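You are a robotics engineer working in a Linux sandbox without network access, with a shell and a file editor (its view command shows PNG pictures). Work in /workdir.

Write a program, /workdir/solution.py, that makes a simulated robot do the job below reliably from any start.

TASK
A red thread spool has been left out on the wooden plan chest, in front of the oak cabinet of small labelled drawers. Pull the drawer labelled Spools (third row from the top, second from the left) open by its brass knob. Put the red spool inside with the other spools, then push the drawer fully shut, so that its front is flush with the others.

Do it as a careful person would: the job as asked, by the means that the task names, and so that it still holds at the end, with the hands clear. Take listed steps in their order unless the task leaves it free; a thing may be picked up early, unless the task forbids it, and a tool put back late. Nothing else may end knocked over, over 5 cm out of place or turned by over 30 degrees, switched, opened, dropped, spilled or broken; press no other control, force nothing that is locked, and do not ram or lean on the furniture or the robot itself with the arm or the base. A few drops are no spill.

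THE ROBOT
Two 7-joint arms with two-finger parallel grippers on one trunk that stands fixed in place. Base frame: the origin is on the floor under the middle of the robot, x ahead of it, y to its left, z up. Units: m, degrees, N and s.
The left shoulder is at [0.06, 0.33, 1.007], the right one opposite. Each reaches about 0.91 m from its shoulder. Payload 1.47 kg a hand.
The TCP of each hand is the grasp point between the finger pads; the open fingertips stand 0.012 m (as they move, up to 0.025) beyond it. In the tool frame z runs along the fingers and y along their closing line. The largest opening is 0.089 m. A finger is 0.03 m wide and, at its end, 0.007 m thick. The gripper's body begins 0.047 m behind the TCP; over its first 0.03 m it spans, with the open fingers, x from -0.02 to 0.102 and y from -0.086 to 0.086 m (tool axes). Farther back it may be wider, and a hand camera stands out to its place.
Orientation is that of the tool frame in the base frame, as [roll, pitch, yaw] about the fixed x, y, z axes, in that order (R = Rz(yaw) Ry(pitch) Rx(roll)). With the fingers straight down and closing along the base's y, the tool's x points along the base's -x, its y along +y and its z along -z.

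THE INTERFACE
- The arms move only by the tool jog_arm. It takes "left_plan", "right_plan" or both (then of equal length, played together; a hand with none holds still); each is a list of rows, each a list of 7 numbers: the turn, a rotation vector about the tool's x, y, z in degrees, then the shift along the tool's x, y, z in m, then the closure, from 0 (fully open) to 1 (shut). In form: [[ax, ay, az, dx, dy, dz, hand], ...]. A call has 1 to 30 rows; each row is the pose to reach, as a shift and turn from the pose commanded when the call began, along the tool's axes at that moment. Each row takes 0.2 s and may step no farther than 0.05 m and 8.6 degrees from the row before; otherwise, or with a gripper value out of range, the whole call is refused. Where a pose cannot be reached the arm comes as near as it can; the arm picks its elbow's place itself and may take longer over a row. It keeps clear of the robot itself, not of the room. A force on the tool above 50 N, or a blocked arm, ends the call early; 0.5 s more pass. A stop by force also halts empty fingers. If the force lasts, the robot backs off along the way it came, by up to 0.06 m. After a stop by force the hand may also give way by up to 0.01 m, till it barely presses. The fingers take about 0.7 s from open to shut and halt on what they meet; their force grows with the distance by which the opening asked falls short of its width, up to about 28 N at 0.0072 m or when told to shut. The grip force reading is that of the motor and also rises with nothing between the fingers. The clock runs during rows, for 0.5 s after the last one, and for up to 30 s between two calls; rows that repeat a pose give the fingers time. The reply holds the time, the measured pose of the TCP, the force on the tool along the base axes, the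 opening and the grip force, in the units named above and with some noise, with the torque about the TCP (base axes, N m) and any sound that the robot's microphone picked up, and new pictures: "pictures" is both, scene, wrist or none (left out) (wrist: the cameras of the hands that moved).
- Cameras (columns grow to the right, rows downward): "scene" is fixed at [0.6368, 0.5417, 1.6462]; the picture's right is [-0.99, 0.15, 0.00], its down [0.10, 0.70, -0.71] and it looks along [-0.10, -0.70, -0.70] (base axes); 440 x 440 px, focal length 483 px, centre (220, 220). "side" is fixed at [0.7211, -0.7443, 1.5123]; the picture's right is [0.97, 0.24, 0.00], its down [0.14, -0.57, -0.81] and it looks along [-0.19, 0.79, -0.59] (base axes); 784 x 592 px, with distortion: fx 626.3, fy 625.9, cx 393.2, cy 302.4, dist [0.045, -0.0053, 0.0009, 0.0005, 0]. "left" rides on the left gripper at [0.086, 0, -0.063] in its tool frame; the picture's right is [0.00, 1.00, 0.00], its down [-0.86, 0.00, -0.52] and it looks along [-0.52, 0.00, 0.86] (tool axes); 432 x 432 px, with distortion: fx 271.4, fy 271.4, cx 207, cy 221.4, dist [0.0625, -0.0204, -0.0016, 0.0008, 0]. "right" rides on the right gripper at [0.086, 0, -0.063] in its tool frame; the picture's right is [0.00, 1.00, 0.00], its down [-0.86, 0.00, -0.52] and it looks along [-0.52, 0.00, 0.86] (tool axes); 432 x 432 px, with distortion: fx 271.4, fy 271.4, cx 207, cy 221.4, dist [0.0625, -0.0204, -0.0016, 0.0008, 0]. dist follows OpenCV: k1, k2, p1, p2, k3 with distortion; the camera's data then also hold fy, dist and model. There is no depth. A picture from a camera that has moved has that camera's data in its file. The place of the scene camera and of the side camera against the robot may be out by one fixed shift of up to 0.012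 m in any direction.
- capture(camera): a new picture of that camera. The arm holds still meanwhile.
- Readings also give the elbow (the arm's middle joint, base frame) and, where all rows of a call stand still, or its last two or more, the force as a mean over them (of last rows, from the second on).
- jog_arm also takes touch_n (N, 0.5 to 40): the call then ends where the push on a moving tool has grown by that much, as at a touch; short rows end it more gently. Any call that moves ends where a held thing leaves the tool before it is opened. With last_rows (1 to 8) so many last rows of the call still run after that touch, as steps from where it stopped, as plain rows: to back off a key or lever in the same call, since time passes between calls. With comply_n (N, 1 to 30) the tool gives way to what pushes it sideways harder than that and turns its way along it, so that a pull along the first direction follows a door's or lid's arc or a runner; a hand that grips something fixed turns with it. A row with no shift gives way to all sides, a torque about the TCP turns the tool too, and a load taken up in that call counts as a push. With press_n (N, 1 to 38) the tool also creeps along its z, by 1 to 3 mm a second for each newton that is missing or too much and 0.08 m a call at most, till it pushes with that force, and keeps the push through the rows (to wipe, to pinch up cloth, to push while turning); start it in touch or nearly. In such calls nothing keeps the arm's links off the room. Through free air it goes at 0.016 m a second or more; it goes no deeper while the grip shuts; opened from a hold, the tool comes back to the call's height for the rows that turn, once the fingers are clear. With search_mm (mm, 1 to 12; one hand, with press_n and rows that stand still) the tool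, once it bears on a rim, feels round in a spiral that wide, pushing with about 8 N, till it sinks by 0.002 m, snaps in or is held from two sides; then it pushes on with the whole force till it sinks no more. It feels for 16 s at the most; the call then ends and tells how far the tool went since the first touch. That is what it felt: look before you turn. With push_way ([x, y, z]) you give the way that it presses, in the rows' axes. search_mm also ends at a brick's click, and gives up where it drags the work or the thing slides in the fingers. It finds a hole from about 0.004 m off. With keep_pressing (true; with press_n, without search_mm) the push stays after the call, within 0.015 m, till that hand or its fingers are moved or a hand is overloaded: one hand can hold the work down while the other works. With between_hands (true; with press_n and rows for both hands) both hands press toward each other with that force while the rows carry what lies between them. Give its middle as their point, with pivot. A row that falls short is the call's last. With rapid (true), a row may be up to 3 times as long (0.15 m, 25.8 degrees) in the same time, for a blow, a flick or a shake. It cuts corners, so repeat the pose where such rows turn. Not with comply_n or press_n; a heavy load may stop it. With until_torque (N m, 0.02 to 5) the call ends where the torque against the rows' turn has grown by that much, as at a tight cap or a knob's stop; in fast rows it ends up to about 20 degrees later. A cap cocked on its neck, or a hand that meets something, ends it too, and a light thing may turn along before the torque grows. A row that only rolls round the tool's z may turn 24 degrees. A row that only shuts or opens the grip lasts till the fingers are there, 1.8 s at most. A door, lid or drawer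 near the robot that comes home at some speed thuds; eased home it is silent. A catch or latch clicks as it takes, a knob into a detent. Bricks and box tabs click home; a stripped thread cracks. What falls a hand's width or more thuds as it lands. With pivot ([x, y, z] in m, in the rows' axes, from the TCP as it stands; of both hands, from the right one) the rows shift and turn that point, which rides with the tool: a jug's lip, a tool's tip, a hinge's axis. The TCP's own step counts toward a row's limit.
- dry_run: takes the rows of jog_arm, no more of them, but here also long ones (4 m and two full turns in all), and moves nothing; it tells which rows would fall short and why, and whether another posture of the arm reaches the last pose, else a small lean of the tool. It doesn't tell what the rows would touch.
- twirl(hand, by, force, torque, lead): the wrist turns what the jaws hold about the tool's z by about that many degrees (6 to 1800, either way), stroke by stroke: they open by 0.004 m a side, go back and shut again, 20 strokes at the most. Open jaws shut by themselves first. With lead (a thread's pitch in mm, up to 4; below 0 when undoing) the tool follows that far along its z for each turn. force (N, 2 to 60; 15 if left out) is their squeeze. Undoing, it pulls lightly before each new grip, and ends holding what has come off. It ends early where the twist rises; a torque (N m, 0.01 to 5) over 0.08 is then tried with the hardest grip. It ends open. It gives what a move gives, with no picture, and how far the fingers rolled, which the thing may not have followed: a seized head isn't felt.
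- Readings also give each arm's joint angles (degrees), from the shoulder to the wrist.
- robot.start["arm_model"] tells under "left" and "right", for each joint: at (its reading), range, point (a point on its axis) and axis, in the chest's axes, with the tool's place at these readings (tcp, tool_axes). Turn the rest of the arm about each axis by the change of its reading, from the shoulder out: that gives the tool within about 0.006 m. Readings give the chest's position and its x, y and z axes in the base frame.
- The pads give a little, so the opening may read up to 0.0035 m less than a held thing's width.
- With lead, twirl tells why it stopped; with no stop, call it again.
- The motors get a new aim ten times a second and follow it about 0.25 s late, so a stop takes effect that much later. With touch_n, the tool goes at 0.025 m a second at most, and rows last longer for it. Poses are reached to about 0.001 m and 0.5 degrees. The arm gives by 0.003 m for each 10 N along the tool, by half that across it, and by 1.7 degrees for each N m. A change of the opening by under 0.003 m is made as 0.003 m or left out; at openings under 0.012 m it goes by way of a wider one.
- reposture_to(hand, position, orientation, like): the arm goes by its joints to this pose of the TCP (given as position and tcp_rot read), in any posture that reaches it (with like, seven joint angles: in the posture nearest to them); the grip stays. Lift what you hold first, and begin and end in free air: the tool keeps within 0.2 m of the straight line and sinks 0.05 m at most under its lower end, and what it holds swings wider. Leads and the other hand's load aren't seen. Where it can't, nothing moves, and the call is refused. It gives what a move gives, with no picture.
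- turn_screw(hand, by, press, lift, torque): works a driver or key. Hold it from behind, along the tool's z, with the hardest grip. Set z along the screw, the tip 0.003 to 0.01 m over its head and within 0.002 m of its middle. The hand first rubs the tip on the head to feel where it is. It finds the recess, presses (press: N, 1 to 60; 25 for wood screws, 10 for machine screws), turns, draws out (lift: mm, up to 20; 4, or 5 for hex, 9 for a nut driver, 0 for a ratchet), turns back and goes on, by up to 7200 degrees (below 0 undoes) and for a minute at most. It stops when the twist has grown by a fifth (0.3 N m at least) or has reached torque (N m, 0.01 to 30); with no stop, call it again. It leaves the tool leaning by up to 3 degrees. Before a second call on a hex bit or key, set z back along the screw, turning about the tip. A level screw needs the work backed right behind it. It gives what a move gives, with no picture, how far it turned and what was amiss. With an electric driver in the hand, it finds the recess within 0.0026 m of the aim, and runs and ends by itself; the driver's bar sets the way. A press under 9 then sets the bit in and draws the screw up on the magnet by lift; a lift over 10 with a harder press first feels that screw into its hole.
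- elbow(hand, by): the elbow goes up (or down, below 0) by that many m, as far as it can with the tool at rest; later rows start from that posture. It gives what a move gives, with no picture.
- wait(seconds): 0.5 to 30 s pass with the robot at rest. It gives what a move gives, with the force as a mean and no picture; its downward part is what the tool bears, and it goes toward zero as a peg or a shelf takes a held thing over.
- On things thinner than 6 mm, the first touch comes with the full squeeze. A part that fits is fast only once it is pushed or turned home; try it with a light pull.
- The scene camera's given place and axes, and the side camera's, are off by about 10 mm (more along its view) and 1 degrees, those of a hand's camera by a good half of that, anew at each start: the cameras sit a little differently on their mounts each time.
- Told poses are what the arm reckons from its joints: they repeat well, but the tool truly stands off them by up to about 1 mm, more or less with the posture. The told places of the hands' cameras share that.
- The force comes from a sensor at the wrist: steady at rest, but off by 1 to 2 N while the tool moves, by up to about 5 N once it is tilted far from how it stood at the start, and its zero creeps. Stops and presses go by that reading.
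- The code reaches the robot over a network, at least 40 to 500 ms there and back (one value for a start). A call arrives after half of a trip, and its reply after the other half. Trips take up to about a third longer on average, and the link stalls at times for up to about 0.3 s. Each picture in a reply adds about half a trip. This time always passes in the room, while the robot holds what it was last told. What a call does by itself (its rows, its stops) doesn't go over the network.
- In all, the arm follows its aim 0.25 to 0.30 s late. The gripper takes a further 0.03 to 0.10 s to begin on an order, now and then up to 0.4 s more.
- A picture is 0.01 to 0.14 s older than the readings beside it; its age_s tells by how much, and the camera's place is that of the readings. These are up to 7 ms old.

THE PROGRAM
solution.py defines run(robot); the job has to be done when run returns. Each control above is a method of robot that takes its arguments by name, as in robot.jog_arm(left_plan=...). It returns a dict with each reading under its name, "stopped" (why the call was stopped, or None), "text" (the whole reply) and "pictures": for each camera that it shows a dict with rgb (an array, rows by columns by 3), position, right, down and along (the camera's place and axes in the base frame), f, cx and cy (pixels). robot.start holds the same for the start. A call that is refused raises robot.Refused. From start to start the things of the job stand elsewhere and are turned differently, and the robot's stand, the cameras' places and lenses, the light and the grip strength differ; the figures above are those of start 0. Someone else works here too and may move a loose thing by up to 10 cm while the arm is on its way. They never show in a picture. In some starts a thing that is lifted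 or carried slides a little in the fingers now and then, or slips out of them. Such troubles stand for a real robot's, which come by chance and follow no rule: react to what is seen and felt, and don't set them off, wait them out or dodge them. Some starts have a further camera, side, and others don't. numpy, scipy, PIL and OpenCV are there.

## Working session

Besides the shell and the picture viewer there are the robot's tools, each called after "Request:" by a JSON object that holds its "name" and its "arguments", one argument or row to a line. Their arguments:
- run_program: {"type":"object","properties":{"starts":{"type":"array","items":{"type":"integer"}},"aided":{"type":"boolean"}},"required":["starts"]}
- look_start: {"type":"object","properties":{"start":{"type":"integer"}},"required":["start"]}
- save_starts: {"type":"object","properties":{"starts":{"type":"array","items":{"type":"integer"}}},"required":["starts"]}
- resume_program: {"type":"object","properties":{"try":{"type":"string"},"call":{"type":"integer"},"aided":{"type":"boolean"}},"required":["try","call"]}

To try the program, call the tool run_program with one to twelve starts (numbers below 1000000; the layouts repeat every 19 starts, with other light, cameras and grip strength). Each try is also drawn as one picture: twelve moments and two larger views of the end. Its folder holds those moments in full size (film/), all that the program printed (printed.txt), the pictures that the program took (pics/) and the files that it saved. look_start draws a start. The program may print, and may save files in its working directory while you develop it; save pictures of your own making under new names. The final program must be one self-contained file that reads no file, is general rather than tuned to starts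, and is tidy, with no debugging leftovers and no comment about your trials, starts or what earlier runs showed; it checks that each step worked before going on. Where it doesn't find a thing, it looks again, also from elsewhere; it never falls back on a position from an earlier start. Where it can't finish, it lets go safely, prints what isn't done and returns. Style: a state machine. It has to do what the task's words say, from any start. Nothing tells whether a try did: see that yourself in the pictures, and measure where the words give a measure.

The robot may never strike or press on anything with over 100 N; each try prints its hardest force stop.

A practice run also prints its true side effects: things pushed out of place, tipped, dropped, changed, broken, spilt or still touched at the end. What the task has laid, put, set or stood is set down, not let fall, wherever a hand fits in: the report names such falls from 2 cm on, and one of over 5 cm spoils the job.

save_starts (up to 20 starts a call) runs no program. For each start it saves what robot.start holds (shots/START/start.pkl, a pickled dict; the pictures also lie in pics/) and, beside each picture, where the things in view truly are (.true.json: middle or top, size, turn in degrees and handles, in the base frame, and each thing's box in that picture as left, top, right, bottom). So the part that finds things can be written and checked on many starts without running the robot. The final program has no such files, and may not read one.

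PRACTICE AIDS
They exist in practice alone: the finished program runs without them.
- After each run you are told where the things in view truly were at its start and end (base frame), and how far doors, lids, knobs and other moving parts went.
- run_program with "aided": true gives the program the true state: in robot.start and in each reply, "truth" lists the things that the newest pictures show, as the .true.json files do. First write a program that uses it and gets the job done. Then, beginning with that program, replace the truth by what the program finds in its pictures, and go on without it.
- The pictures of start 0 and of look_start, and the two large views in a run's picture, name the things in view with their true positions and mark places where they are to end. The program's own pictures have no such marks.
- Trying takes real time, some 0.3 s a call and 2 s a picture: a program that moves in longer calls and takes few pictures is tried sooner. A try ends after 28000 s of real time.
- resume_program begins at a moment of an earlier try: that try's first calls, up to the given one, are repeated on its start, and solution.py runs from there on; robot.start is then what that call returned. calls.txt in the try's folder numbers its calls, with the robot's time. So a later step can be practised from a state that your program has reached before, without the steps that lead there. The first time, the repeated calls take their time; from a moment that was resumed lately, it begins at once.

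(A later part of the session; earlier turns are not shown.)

Request:
{"name": "run_program", "arguments": {
  "starts": [2014,2015,2016,2017,2018,2019,2020,2021,2022,2023,2024,2025]
}}

```text
start 2014: the program ran to its end; ended at 193 s after 92 calls; force stops 0; side effects: none; picture: runs/029_start2014/film.png
truly, at the start (base frame, m): spools drawer middle [0.933, 0.073, 0.897], slid to 0.0 (shut 0.0, open 0.21); thread spool middle [0.694, -0.25, 0.758], turned 0.0 degrees
truly, at the end (base frame, m): spools drawer middle [0.933, 0.073, 0.897], slid to -0.0 (shut 0.0, open 0.21); thread spool middle [0.921, 0.038, 0.893], turned -47.0 degrees; bunch of keys middle [0.634, 0.23, 0.743], turned 30.0 degrees; chalk drawer middle [0.933, 0.073, 1.012], slid to 0.0 (shut 0.0, open 0.21); slides drawer middle [0.933, 0.073, 1.127], slid to 0.0 (shut 0.0, open 0.21); bulbs drawer middle [0.933, -0.082, 1.012], slid to 0.0 (shut 0.0, open 0.21); stamps drawer middle [0.933, 0.228, 1.012], slid to 0.0 (shut 0.0, open 0.21); keys drawer middle [0.933, -0.082, 1.127], slid to 0.0 (shut 0.0, open 0.21); coins drawer middle [0.933, 0.228, 1.127], slid to 0.0 (shut 0.0, open 0.21); clips drawer middle [0.933, -0.082, 0.897], slid to 0.0 (shut 0.0, open 0.21); corks drawer middle [0.933, 0.228, 0.897], slid to 0.0 (shut 0.0, open 0.21); pebbles drawer middle [0.933, 0.073, 0.782], slid to 0.0 (shut 0.0, open 0.21)
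truly, parts that move: spools drawer slides from 0 (shut) to 210 (open) mm: 0 at the start, 0 to 206.2 on the way, -0 at the end; chalk drawer slides from 0 (shut) to 210 (open) mm: 0 at the start, 0 to 0 on the way, 0 at the end; clips drawer slides from 0 (shut) to 210 (open) mm: 0 at the start, 0 to 0 on the way, 0 at the end; bulbs drawer slides from 0 (shut) to 210 (open) mm: 0 at the start, 0 to 0 on the way, 0 at the end; corks drawer slides from 0 (shut) to 210 (open) mm: 0 at the start, 0 to 0 on the way, 0 at the end; pebbles drawer slides from 0 (shut) to 210 (open) mm: 0 at the start, 0 to 0 on the way, 0 at the end; stamps drawer slides from 0 (shut) to 210 (open) mm: 0 at the start, 0 to 0 on the way, 0 at the end; slides drawer slides from 0 (shut) to 210 (open) mm: 0 at the start, 0 to 0 on the way, 0 at the end
Done: the red spool is in the Spools drawer, and the drawer is shut.

start 2015: the program ran to its end; ended at 487 s after 224 calls; force stops 0; side effects: none; picture: runs/029_start2015/film.png
truly, at the start (base frame, m): spools drawer middle [0.983, 0.123, 0.897], slid to 0.0 (shut 0.0, open 0.21); thread spool middle [0.766, -0.2, 0.758], turned 0.0 degrees
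truly, at the end (base frame, m): spools drawer middle [0.983, 0.123, 0.897], slid to -0.0 (shut 0.0, open 0.21); thread spool middle [0.974, 0.089, 0.888], turned 10.0 degrees; bunch of keys middle [0.706, 0.28, 0.743], turned 30.0 degrees; chalk drawer middle [0.983, 0.123, 1.012], slid to 0.0 (shut 0.0, open 0.21); slides drawer middle [0.983, 0.123, 1.127], slid to 0.0 (shut 0.0, open 0.21); stamps drawer middle [0.983, 0.277, 1.012], slid to 0.0 (shut 0.0, open 0.21); bulbs drawer middle [0.983, -0.032, 1.012], slid to 0.0 (shut 0.0, open 0.21); coins drawer middle [0.983, 0.277, 1.127], slid to 0.0 (shut 0.0, open 0.21); keys drawer middle [0.983, -0.032, 1.127], slid to 0.0 (shut 0.0, open 0.21); corks drawer middle [0.983, 0.277, 0.897], slid to 0.0 (shut 0.0, open 0.21); clips drawer middle [0.983, -0.032, 0.897], slid to 0.0 (shut 0.0, open 0.21); pebbles drawer middle [0.983, 0.123, 0.782], slid to -0.0 (shut 0.0, open 0.21)
truly, parts that move: spools drawer slides from 0 (shut) to 210 (open) mm: 0 at the start, 0 to 207.5 on the way, -0 at the end; chalk drawer slides from 0 (shut) to 210 (open) mm: 0 at the start, 0 to 0 on the way, 0 at the end; clips drawer slides from 0 (shut) to 210 (open) mm: 0 at the start, 0 to 0 on the way, 0 at the end; bulbs drawer slides from 0 (shut) to 210 (open) mm: 0 at the start, 0 to 0 on the way, 0 at the end; corks drawer slides from 0 (shut) to 210 (open) mm: 0 at the start, 0 to 0 on the way, 0 at the end; stamps drawer slides from 0 (shut) to 210 (open) mm: 0 at the start, 0 to 0 on the way, 0 at the end; pebbles drawer slides from 0 (shut) to 210 (open) mm: 0 at the start, 0 to 0 on the way, -0 at the end; slides drawer slides from 0 (shut) to 210 (open) mm: 0 at the start, 0 to 0 on the way, 0 at the end
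carry: the left hand was stopped: stopped in row 8 (left hand): the held thing left the tool; the commanded pose is now the measured one
No hand can take the spool where it is.
Done: the red spool is in the Spools drawer, and the drawer is shut.

start 2016: the program ran to its end; ended at 145 s after 75 calls; force stops 0; side effects: none; picture: runs/029_start2016/film.png
truly, at the start (base frame, m): spools drawer middle [0.933, 0.123, 0.897], slid to 0.0 (shut 0.0, open 0.21); thread spool middle [0.673, -0.2, 0.758], turned 0.0 degrees
truly, at the end (base frame, m): spools drawer middle [0.933, 0.123, 0.897], slid to -0.0 (shut 0.0, open 0.21); thread spool middle [0.919, 0.087, 0.893], turned -46.0 degrees; bunch of keys middle [0.613, 0.28, 0.743], turned 30.0 degrees; chalk drawer middle [0.933, 0.123, 1.012], slid to 0.0 (shut 0.0, open 0.21); slides drawer middle [0.933, 0.123, 1.127], slid to 0.0 (shut 0.0, open 0.21); bulbs drawer middle [0.933, -0.032, 1.012], slid to 0.0 (shut 0.0, open 0.21); stamps drawer middle [0.933, 0.277, 1.012], slid to 0.0 (shut 0.0, open 0.21); keys drawer middle [0.933, -0.032, 1.127], slid to 0.0 (shut 0.0, open 0.21); coins drawer middle [0.933, 0.277, 1.127], slid to 0.0 (shut 0.0, open 0.21); clips drawer middle [0.933, -0.032, 0.897], slid to 0.0 (shut 0.0, open 0.21); corks drawer middle [0.933, 0.277, 0.897], slid to 0.0 (shut 0.0, open 0.21); pebbles drawer middle [0.933, 0.123, 0.782], slid to 0.0 (shut 0.0, open 0.21)
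truly, parts that move: spools drawer slides from 0 (shut) to 210 (open) mm: 0 at the start, 0 to 206.9 on the way, -0 at the end; chalk drawer slides from 0 (shut) to 210 (open) mm: 0 at the start, 0 to 0 on the way, 0 at the end; corks drawer slides from 0 (shut) to 210 (open) mm: 0 at the start, 0 to 0 on the way, 0 at the end; stamps drawer slides from 0 (shut) to 210 (open) mm: 0 at the start, 0 to 0 on the way, 0 at the end; clips drawer slides from 0 (shut) to 210 (open) mm: 0 at the start, 0 to 0 on the way, 0 at the end; bulbs drawer slides from 0 (shut) to 210 (open) mm: 0 at the start, 0 to 0 on the way, 0 at the end; pebbles drawer slides from 0 (shut) to 210 (open) mm: 0 at the start, 0 to 0 on the way, 0 at the end; slides drawer slides from 0 (shut) to 210 (open) mm: 0 at the start, 0 to 0 on the way, 0 at the end
Done: the red spool is in the Spools drawer, and the drawer is shut.

start 2017: the program ran to its end; ended at 200 s after 93 calls; force stops 0; side effects: none; picture: runs/029_start2017/film.png
truly, at the start (base frame, m): spools drawer middle [0.933, 0.123, 0.897], slid to 0.0 (shut 0.0, open 0.21); thread spool middle [0.739, -0.2, 0.758], turned 0.0 degrees
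truly, at the end (base frame, m): spools drawer middle [0.933, 0.123, 0.897], slid to -0.0 (shut 0.0, open 0.21); thread spool middle [0.92, 0.087, 0.893], turned -50.0 degrees; bunch of keys middle [0.679, 0.28, 0.743], turned 30.0 degrees; chalk drawer middle [0.933, 0.123, 1.012], slid to 0.0 (shut 0.0, open 0.21); slides drawer middle [0.933, 0.123, 1.127], slid to 0.0 (shut 0.0, open 0.21); bulbs drawer middle [0.933, -0.032, 1.012], slid to 0.0 (shut 0.0, open 0.21); stamps drawer middle [0.933, 0.277, 1.012], slid to 0.0 (shut 0.0, open 0.21); keys drawer middle [0.933, -0.032, 1.127], slid to 0.0 (shut 0.0, open 0.21); coins drawer middle [0.933, 0.277, 1.127], slid to 0.0 (shut 0.0, open 0.21); clips drawer middle [0.933, -0.032, 0.897], slid to 0.0 (shut 0.0, open 0.21); corks drawer middle [0.933, 0.277, 0.897], slid to 0.0 (shut 0.0, open 0.21); pebbles drawer middle [0.933, 0.123, 0.782], slid to 0.0 (shut 0.0, open 0.21)
truly, parts that move: spools drawer slides from 0 (shut) to 210 (open) mm: 0 at the start, 0 to 207.2 on the way, -0 at the end; chalk drawer slides from 0 (shut) to 210 (open) mm: 0 at the start, 0 to 0 on the way, 0 at the end; corks drawer slides from 0 (shut) to 210 (open) mm: 0 at the start, 0 to 0 on the way, 0 at the end; stamps drawer slides from 0 (shut) to 210 (open) mm: 0 at the start, 0 to 0 on the way, 0 at the end; clips drawer slides from 0 (shut) to 210 (open) mm: 0 at the start, 0 to 0 on the way, 0 at the end; bulbs drawer slides from 0 (shut) to 210 (open) mm: 0 at the start, 0 to 0 on the way, 0 at the end; pebbles drawer slides from 0 (shut) to 210 (open) mm: 0 at the start, 0 to 0 on the way, 0 at the end; slides drawer slides from 0 (shut) to 210 (open) mm: 0 at the start, 0 to 0 on the way, 0 at the end
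Done: the red spool is in the Spools drawer, and the drawer is shut.

start 2018: the program ran to its end; ended at 174 s after 91 calls; force stops 0; side effects: none; picture: runs/029_start2018/film.png
truly, at the start (base frame, m): spools drawer middle [0.983, 0.123, 0.897], slid to 0.0 (shut 0.0, open 0.21); thread spool middle [0.785, -0.2, 0.758], turned 0.0 degrees
truly, at the end (base frame, m): spools drawer middle [0.983, 0.123, 0.897], slid to -0.0 (shut 0.0, open 0.21); thread spool middle [0.971, 0.086, 0.893], turned -42.0 degrees; bunch of keys middle [0.725, 0.28, 0.743], turned 30.0 degrees; chalk drawer middle [0.983, 0.123, 1.012], slid to 0.0 (shut 0.0, open 0.21); slides drawer middle [0.983, 0.123, 1.127], slid to 0.0 (shut 0.0, open 0.21); bulbs drawer middle [0.983, -0.032, 1.012], slid to 0.0 (shut 0.0, open 0.21); stamps drawer middle [0.983, 0.277, 1.012], slid to 0.0 (shut 0.0, open 0.21); keys drawer middle [0.983, -0.032, 1.127], slid to 0.0 (shut 0.0, open 0.21); coins drawer middle [0.983, 0.277, 1.127], slid to 0.0 (shut 0.0, open 0.21); clips drawer middle [0.983, -0.032, 0.897], slid to 0.0 (shut 0.0, open 0.21); corks drawer middle [0.983, 0.277, 0.897], slid to 0.0 (shut 0.0, open 0.21); pebbles drawer middle [0.983, 0.123, 0.782], slid to 0.0 (shut 0.0, open 0.21)
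truly, parts that move: spools drawer slides from 0 (shut) to 210 (open) mm: 0 at the start, 0 to 207.1 on the way, -0 at the end; chalk drawer slides from 0 (shut) to 210 (open) mm: 0 at the start, 0 to 0 on the way, 0 at the end; corks drawer slides from 0 (shut) to 210 (open) mm: 0 at the start, 0 to 0 on the way, 0 at the end; stamps drawer slides from 0 (shut) to 210 (open) mm: 0 at the start, 0 to 0 on the way, 0 at the end; clips drawer slides from 0 (shut) to 210 (open) mm: 0 at the start, 0 to 0 on the way, 0 at the end; bulbs drawer slides from 0 (shut) to 210 (open) mm: 0 at the start, 0 to 0 on the way, 0 at the end; pebbles drawer slides from 0 (shut) to 210 (open) mm: 0 at the start, 0 to 0 on the way, 0 at the end; slides drawer slides from 0 (shut) to 210 (open) mm: 0 at the start, 0 to 0 on the way, 0 at the end
Done: the red spool is in the Spools drawer, and the drawer is shut.

start 2019: the program ran to its end; ended at 186 s after 92 calls; force stops 0; side effects: none; picture: runs/029_start2019/film.png
truly, at the start (base frame, m): spools drawer middle [0.933, 0.073, 0.897], slid to 0.0 (shut 0.0, open 0.21); thread spool middle [0.715, -0.25, 0.758], turned 0.0 degrees
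truly, at the end (base frame, m): spools drawer middle [0.933, 0.073, 0.897], slid to -0.0 (shut 0.0, open 0.21); thread spool middle [0.921, 0.04, 0.893], turned -57.0 degrees; bunch of keys middle [0.655, 0.23, 0.743], turned 30.0 degrees; chalk drawer middle [0.933, 0.073, 1.012], slid to 0.0 (shut 0.0, open 0.21); slides drawer middle [0.933, 0.073, 1.127], slid to 0.0 (shut 0.0, open 0.21); bulbs drawer middle [0.933, -0.082, 1.012], slid to 0.0 (shut 0.0, open 0.21); stamps drawer middle [0.933, 0.228, 1.012], slid to 0.0 (shut 0.0, open 0.21); keys drawer middle [0.933, -0.082, 1.127], slid to 0.0 (shut 0.0, open 0.21); coins drawer middle [0.933, 0.228, 1.127], slid to 0.0 (shut 0.0, open 0.21); clips drawer middle [0.933, -0.082, 0.897], slid to 0.0 (shut 0.0, open 0.21); corks drawer middle [0.933, 0.228, 0.897], slid to 0.0 (shut 0.0, open 0.21); pebbles drawer middle [0.933, 0.073, 0.782], slid to 0.0 (shut 0.0, open 0.21)
truly, parts that move: spools drawer slides from 0 (shut) to 210 (open) mm: 0 at the start, 0 to 207.5 on the way, -0 at the end; chalk drawer slides from 0 (shut) to 210 (open) mm: 0 at the start, 0 to 0 on the way, 0 at the end; clips drawer slides from 0 (shut) to 210 (open) mm: 0 at the start, 0 to 0 on the way, 0 at the end; bulbs drawer slides from 0 (shut) to 210 (open) mm: 0 at the start, 0 to 0 on the way, 0 at the end; corks drawer slides from 0 (shut) to 210 (open) mm: 0 at the start, 0 to 0 on the way, 0 at the end; stamps drawer slides from 0 (shut) to 210 (open) mm: 0 at the start, 0 to 0 on the way, 0 at the end; pebbles drawer slides from 0 (shut) to 210 (open) mm: 0 at the start, 0 to 0 on the way, 0 at the end; slides drawer slides from 0 (shut) to 210 (open) mm: 0 at the start, 0 to 0 on the way, 0 at the end
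Done: the red spool is in the Spools drawer, and the drawer is shut.

start 2020: the program ran to its end; ended at 188 s after 103 calls; force stops 0; side effects: none; picture: runs/029_start2020/film.png
truly, at the start (base frame, m): spools drawer middle [0.983, 0.123, 0.897], slid to 0.0 (shut 0.0, open 0.21); thread spool middle [0.727, -0.2, 0.758], turned 0.0 degrees
truly, at the end (base frame, m): spools drawer middle [0.983, 0.123, 0.897], slid to -0.0 (shut 0.0, open 0.21); thread spool middle [0.973, 0.088, 0.893], turned -27.0 degrees; bunch of keys middle [0.667, 0.28, 0.743], turned 30.0 degrees; chalk drawer middle [0.983, 0.123, 1.012], slid to 0.0 (shut 0.0, open 0.21); slides drawer middle [0.983, 0.123, 1.127], slid to 0.0 (shut 0.0, open 0.21); bulbs drawer middle [0.983, -0.032, 1.012], slid to 0.0 (shut 0.0, open 0.21); stamps drawer middle [0.983, 0.277, 1.012], slid to 0.0 (shut 0.0, open 0.21); keys drawer middle [0.983, -0.032, 1.127], slid to 0.0 (shut 0.0, open 0.21); coins drawer middle [0.983, 0.277, 1.127], slid to 0.0 (shut 0.0, open 0.21); clips drawer middle [0.983, -0.032, 0.897], slid to 0.0 (shut 0.0, open 0.21); corks drawer middle [0.983, 0.277, 0.897], slid to 0.0 (shut 0.0, open 0.21); pebbles drawer middle [0.983, 0.123, 0.782], slid to 0.0 (shut 0.0, open 0.21)
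truly, parts that move: spools drawer slides from 0 (shut) to 210 (open) mm: 0 at the start, 0 to 206.8 on the way, -0 at the end; chalk drawer slides from 0 (shut) to 210 (open) mm: 0 at the start, 0 to 0 on the way, 0 at the end; bulbs drawer slides from 0 (shut) to 210 (open) mm: 0 at the start, 0 to 0 on the way, 0 at the end; clips drawer slides from 0 (shut) to 210 (open) mm: 0 at the start, 0 to 0 on the way, 0 at the end; stamps drawer slides from 0 (shut) to 210 (open) mm: 0 at the start, 0 to 0 on the way, 0 at the end; corks drawer slides from 0 (shut) to 210 (open) mm: 0 at the start, 0 to 0 on the way, 0 at the end; slides drawer slides from 0 (shut) to 210 (open) mm: 0 at the start, 0 to 0 on the way, 0 at the end; pebbles drawer slides from 0 (shut) to 210 (open) mm: 0 at the start, 0 to 0 on the way, 0 at the end
Done: the red spool is in the Spools drawer, and the drawer is shut.

start 2021: the program ran to its end; ended at 206 s after 99 calls; force stops 0; side effects: none; picture: runs/029_start2021/film.png
truly, at the start (base frame, m): spools drawer middle [0.933, 0.123, 0.897], slid to 0.0 (shut 0.0, open 0.21); thread spool middle [0.7, -0.2, 0.758], turned 0.0 degrees
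truly, at the end (base frame, m): spools drawer middle [0.933, 0.123, 0.897], slid to -0.0 (shut 0.0, open 0.21); thread spool middle [0.921, 0.09, 0.893], turned -93.0 degrees; bunch of keys middle [0.64, 0.28, 0.743], turned 30.0 degrees; chalk drawer middle [0.933, 0.123, 1.012], slid to 0.0 (shut 0.0, open 0.21); slides drawer middle [0.933, 0.123, 1.127], slid to 0.0 (shut 0.0, open 0.21); stamps drawer middle [0.933, 0.277, 1.012], slid to 0.0 (shut 0.0, open 0.21); bulbs drawer middle [0.933, -0.032, 1.012], slid to 0.0 (shut 0.0, open 0.21); coins drawer middle [0.933, 0.277, 1.127], slid to 0.0 (shut 0.0, open 0.21); keys drawer middle [0.933, -0.032, 1.127], slid to 0.0 (shut 0.0, open 0.21); corks drawer middle [0.933, 0.277, 0.897], slid to 0.0 (shut 0.0, open 0.21); clips drawer middle [0.933, -0.032, 0.897], slid to 0.0 (shut 0.0, open 0.21); pebbles drawer middle [0.933, 0.123, 0.782], slid to 0.0 (shut 0.0, open 0.21); bag with stamps middle [0.63, -0.47, 0.74], its own corners [[0.559, -0.539, 0.74], [0.708, -0.531, 0.74], [0.701, -0.401, 0.74], [0.552, -0.409, 0.74]], 100% lying open
truly, parts that move: spools drawer slides from 0 (shut) to 210 (open) mm: 0 at the start, 0 to 207.8 on the way, -0 at the end; chalk drawer slides from 0 (shut) to 210 (open) mm: 0 at the start, 0 to 0 on the way, 0 at the end; corks drawer slides from 0 (shut) to 210 (open) mm: 0 at the start, 0 to 0 on the way, 0 at the end; stamps drawer slides from 0 (shut) to 210 (open) mm: 0 at the start, 0 to 0 on the way, 0 at the end; clips drawer slides from 0 (shut) to 210 (open) mm: 0 at the start, 0 to 0 on the way, 0 at the end; bulbs drawer slides from 0 (shut) to 210 (open) mm: 0 at the start, 0 to 0 on the way, 0 at the end; pebbles drawer slides from 0 (shut) to 210 (open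) mm: 0 at the start, 0 to 0 on the way, 0 at the end; slides drawer slides from 0 (shut) to 210 (open) mm: 0 at the start, 0 to 0 on the way, 0 at the end
carry: the left hand was stopped: stopped in row 20 (left hand): the held thing left the tool; the commanded pose is now the measured one
Done: the red spool is in the Spools drawer, and the drawer is shut.

start 2022: the program ran to its end; ended at 185 s after 91 calls; force stops 0; side effects: none; picture: runs/029_start2022/film.png
truly, at the start (base frame, m): spools drawer middle [0.933, 0.073, 0.897], slid to 0.0 (shut 0.0, open 0.21); thread spool middle [0.661, -0.25, 0.758], turned 0.0 degrees
truly, at the end (base frame, m): spools drawer middle [0.933, 0.073, 0.897], slid to -0.0 (shut 0.0, open 0.21); thread spool middle [0.922, 0.039, 0.893], turned -56.0 degrees; bunch of keys middle [0.601, 0.23, 0.743], turned 30.0 degrees; chalk drawer middle [0.933, 0.073, 1.012], slid to 0.0 (shut 0.0, open 0.21); slides drawer middle [0.933, 0.073, 1.127], slid to 0.0 (shut 0.0, open 0.21); bulbs drawer middle [0.933, -0.082, 1.012], slid to 0.0 (shut 0.0, open 0.21); stamps drawer middle [0.933, 0.228, 1.012], slid to 0.0 (shut 0.0, open 0.21); keys drawer middle [0.933, -0.082, 1.127], slid to 0.0 (shut 0.0, open 0.21); coins drawer middle [0.933, 0.228, 1.127], slid to 0.0 (shut 0.0, open 0.21); clips drawer middle [0.933, -0.082, 0.897], slid to 0.0 (shut 0.0, open 0.21); corks drawer middle [0.933, 0.228, 0.897], slid to 0.0 (shut 0.0, open 0.21); pebbles drawer middle [0.933, 0.073, 0.782], slid to 0.0 (shut 0.0, open 0.21)
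truly, parts that move: spools drawer slides from 0 (shut) to 210 (open) mm: 0 at the start, 0 to 207 on the way, -0 at the end; chalk drawer slides from 0 (shut) to 210 (open) mm: 0 at the start, 0 to 0 on the way, 0 at the end; corks drawer slides from 0 (shut) to 210 (open) mm: 0 at the start, 0 to 0 on the way, 0 at the end; pebbles drawer slides from 0 (shut) to 210 (open) mm: 0 at the start, 0 to 0 on the way, 0 at the end; clips drawer slides from 0 (shut) to 210 (open) mm: 0 at the start, 0 to 0 on the way, 0 at the end; stamps drawer slides from 0 (shut) to 210 (open) mm: 0 at the start, 0 to 0 on the way, 0 at the end; bulbs drawer slides from 0 (shut) to 210 (open) mm: 0 at the start, 0 to 0 on the way, 0 at the end; slides drawer slides from 0 (shut) to 210 (open) mm: 0 at the start, 0 to 0 on the way, 0 at the end
Done: the red spool is in the Spools drawer, and the drawer is shut.

start 2023: the program ran to its end; ended at 189 s after 93 calls; force stops 0; side effects: none; picture: runs/029_start2023/film.png
truly, at the start (base frame, m): spools drawer middle [0.983, 0.173, 0.897], slid to 0.0 (shut 0.0, open 0.21); thread spool middle [0.781, -0.15, 0.758], turned 0.0 degrees
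truly, at the end (base frame, m): spools drawer middle [0.983, 0.173, 0.897], slid to -0.0 (shut 0.0, open 0.21); thread spool middle [0.973, 0.139, 0.893], turned -30.0 degrees; bunch of keys middle [0.721, 0.33, 0.743], turned 30.0 degrees; chalk drawer middle [0.983, 0.173, 1.012], slid to 0.0 (shut 0.0, open 0.21); slides drawer middle [0.983, 0.173, 1.127], slid to 0.0 (shut 0.0, open 0.21); bulbs drawer middle [0.983, 0.018, 1.012], slid to 0.0 (shut 0.0, open 0.21); stamps drawer middle [0.983, 0.327, 1.012], slid to 0.0 (shut 0.0, open 0.21); keys drawer middle [0.983, 0.018, 1.127], slid to 0.0 (shut 0.0, open 0.21); coins drawer middle [0.983, 0.327, 1.127], slid to 0.0 (shut 0.0, open 0.21); clips drawer middle [0.983, 0.018, 0.897], slid to 0.0 (shut 0.0, open 0.21); corks drawer middle [0.983, 0.327, 0.897], slid to 0.0 (shut 0.0, open 0.21); pebbles drawer middle [0.983, 0.173, 0.782], slid to 0.0 (shut 0.0, open 0.21)
truly, parts that move: spools drawer slides from 0 (shut) to 210 (open) mm: 0 at the start, 0 to 207.3 on the way, -0 at the end; chalk drawer slides from 0 (shut) to 210 (open) mm: 0 at the start, 0 to 0 on the way, 0 at the end; clips drawer slides from 0 (shut) to 210 (open) mm: 0 at the start, 0 to 0 on the way, 0 at the end; bulbs drawer slides from 0 (shut) to 210 (open) mm: 0 at the start, 0 to 0 on the way, 0 at the end; corks drawer slides from 0 (shut) to 210 (open) mm: 0 at the start, 0 to 0 on the way, 0 at the end; pebbles drawer slides from 0 (shut) to 210 (open) mm: 0 at the start, 0 to 0 on the way, 0 at the end; stamps drawer slides from 0 (shut) to 210 (open) mm: 0 at the start, 0 to 0 on the way, 0 at the end; slides drawer slides from 0 (shut) to 210 (open) mm: 0 at the start, 0 to 0 on the way, 0 at the end
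Done: the red spool is in the Spools drawer, and the drawer is shut.

start 2024: the program ran to its end; ended at 390 s after 210 calls; force stops 0; side effects: none; picture: runs/029_start2024/film.png
truly, at the start (base frame, m): spools drawer middle [0.933, 0.073, 0.897], slid to 0.0 (shut 0.0, open 0.21); thread spool middle [0.74, -0.25, 0.758], turned 0.0 degrees
truly, at the end (base frame, m): spools drawer middle [0.933, 0.073, 0.897], slid to -0.0 (shut 0.0, open 0.21); thread spool middle [0.92, 0.039, 0.893], turned -85.0 degrees; bunch of keys middle [0.68, 0.23, 0.743], turned 30.0 degrees; chalk drawer middle [0.933, 0.073, 1.012], slid to 0.0 (shut 0.0, open 0.21); slides drawer middle [0.933, 0.073, 1.127], slid to 0.0 (shut 0.0, open 0.21); bulbs drawer middle [0.933, -0.082, 1.012], slid to 0.0 (shut 0.0, open 0.21); stamps drawer middle [0.933, 0.228, 1.012], slid to 0.0 (shut 0.0, open 0.21); keys drawer middle [0.933, -0.082, 1.127], slid to 0.0 (shut 0.0, open 0.21); coins drawer middle [0.933, 0.228, 1.127], slid to 0.0 (shut 0.0, open 0.21); clips drawer middle [0.933, -0.082, 0.897], slid to 0.0 (shut 0.0, open 0.21); corks drawer middle [0.933, 0.228, 0.897], slid to 0.0 (shut 0.0, open 0.21); pebbles drawer middle [0.933, 0.073, 0.782], slid to 0.0 (shut 0.0, open 0.21)
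truly, parts that move: spools drawer slides from 0 (shut) to 210 (open) mm: 0 at the start, 0 to 206.5 on the way, -0 at the end; chalk drawer slides from 0 (shut) to 210 (open) mm: 0 at the start, 0 to 0 on the way, 0 at the end; clips drawer slides from 0 (shut) to 210 (open) mm: 0 at the start, 0 to 0 on the way, 0 at the end; bulbs drawer slides from 0 (shut) to 210 (open) mm: 0 at the start, 0 to 0 on the way, 0 at the end; corks drawer slides from 0 (shut) to 210 (open) mm: 0 at the start, 0 to 0 on the way, 0 at the end; stamps drawer slides from 0 (shut) to 210 (open) mm: 0 at the start, 0 to 0 on the way, 0 at the end; pebbles drawer slides from 0 (shut) to 210 (open) mm: 0 at the start, 0 to 0 on the way, 0 at the end; slides drawer slides from 0 (shut) to 210 (open) mm: 0 at the start, 0 to 0 on the way, 0 at the end
carry: the left hand was stopped: stopped in row 5 (left hand): the held thing left the tool; the commanded pose is now the measured one
carry: the left hand was stopped: stopped in row 13 (left hand): the held thing left the tool; the commanded pose is now the measured one
No hand can take the spool where it is.
Done: the red spool is in the Spools drawer, and the drawer is shut.

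start 2025: the program ran to its end; ended at 140 s after 74 calls; force stops 0; side effects: none; picture: runs/029_start2025/film.png
truly, at the start (base frame, m): spools drawer middle [0.933, 0.173, 0.897], slid to 0.0 (shut 0.0, open 0.21); thread spool middle [0.691, -0.15, 0.758], turned 0.0 degrees
truly, at the end (base frame, m): spools drawer middle [0.933, 0.173, 0.897], slid to -0.0 (shut 0.0, open 0.21); thread spool middle [0.921, 0.139, 0.893], turned -49.0 degrees; bunch of keys middle [0.631, 0.33, 0.743], turned 30.0 degrees; chalk drawer middle [0.933, 0.173, 1.012], slid to 0.0 (shut 0.0, open 0.21); slides drawer middle [0.933, 0.173, 1.127], slid to 0.0 (shut 0.0, open 0.21); stamps drawer middle [0.933, 0.327, 1.012], slid to 0.0 (shut 0.0, open 0.21); bulbs drawer middle [0.933, 0.018, 1.012], slid to 0.0 (shut 0.0, open 0.21); coins drawer middle [0.933, 0.327, 1.127], slid to 0.0 (shut 0.0, open 0.21); keys drawer middle [0.933, 0.018, 1.127], slid to 0.0 (shut 0.0, open 0.21); corks drawer middle [0.933, 0.327, 0.897], slid to 0.0 (shut 0.0, open 0.21); clips drawer middle [0.933, 0.018, 0.897], slid to 0.0 (shut 0.0, open 0.21); pebbles drawer middle [0.933, 0.173, 0.782], slid to 0.0 (shut 0.0, open 0.21); bag with stamps middle [0.63, -0.42, 0.74], its own corners [[0.559, -0.489, 0.74], [0.708, -0.481, 0.74], [0.701, -0.351, 0.74], [0.552, -0.359, 0.74]], 100% lying open
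truly, parts that move: spools drawer slides from 0 (shut) to 210 (open) mm: 0 at the start, 0 to 207.6 on the way, -0 at the end; chalk drawer slides from 0 (shut) to 210 (open) mm: 0 at the start, 0 to 0 on the way, 0 at the end; corks drawer slides from 0 (shut) to 210 (open) mm: 0 at the start, 0 to 0 on the way, 0 at the end; stamps drawer slides from 0 (shut) to 210 (open) mm: 0 at the start, 0 to 0 on the way, 0 at the end; clips drawer slides from 0 (shut) to 210 (open) mm: 0 at the start, 0 to 0 on the way, 0 at the end; pebbles drawer slides from 0 (shut) to 210 (open) mm: 0 at the start, 0 to 0 on the way, 0 at the end; bulbs drawer slides from 0 (shut) to 210 (open) mm: 0 at the start, 0 to 0 on the way, 0 at the end; slides drawer slides from 0 (shut) to 210 (open) mm: 0 at the start, 0 to 0 on the way, 0 at the end
Done: the red spool is in the Spools drawer, and the drawer is shut.
```

```bash
cd /workdir && cmp dev/final.py solution.py && md5sum solution.py && python -c "import ast;ast.parse(open('solution.py').read());print('ok')" && ls runs | tail -15 && ls runs/029_start2024
```

```text
27f689f6e5c3d127b05d8e0f6154bff6  solution.py
ok
027_start417
027_start620
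028_start417
029_start2014
029_start2015
029_start2016
029_start2017
029_start2018
029_start2019
029_start2020
029_start2021
029_start2022
029_start2023
029_start2024
029_start2025
calls.txt
film
film.png
pics
printed.txt
solution.py
```

View /workdir/runs/029_start2024/film.png

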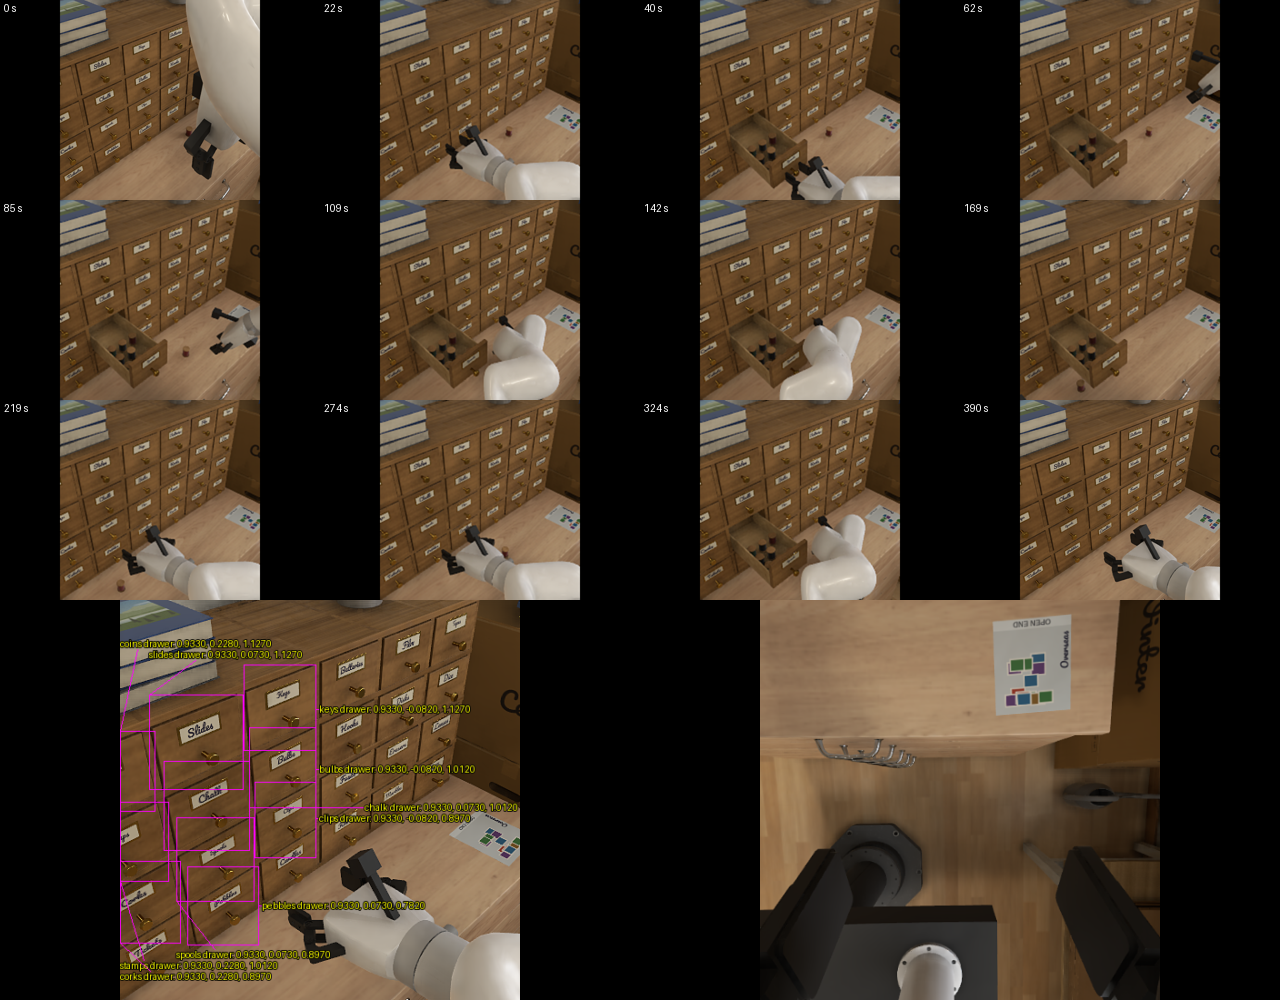

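View /workdir/runs/029_start2015/film.png

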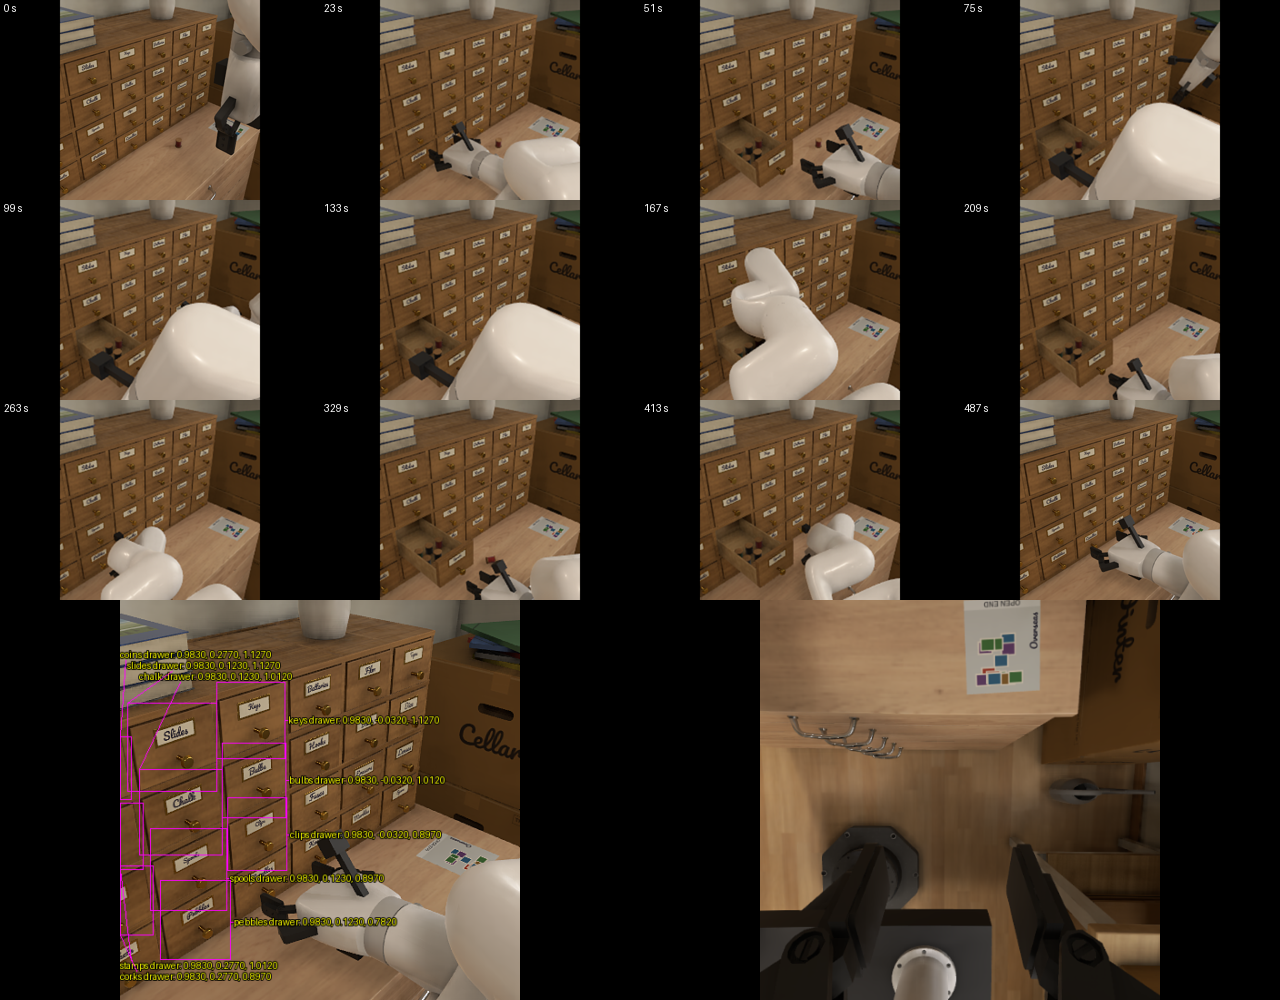

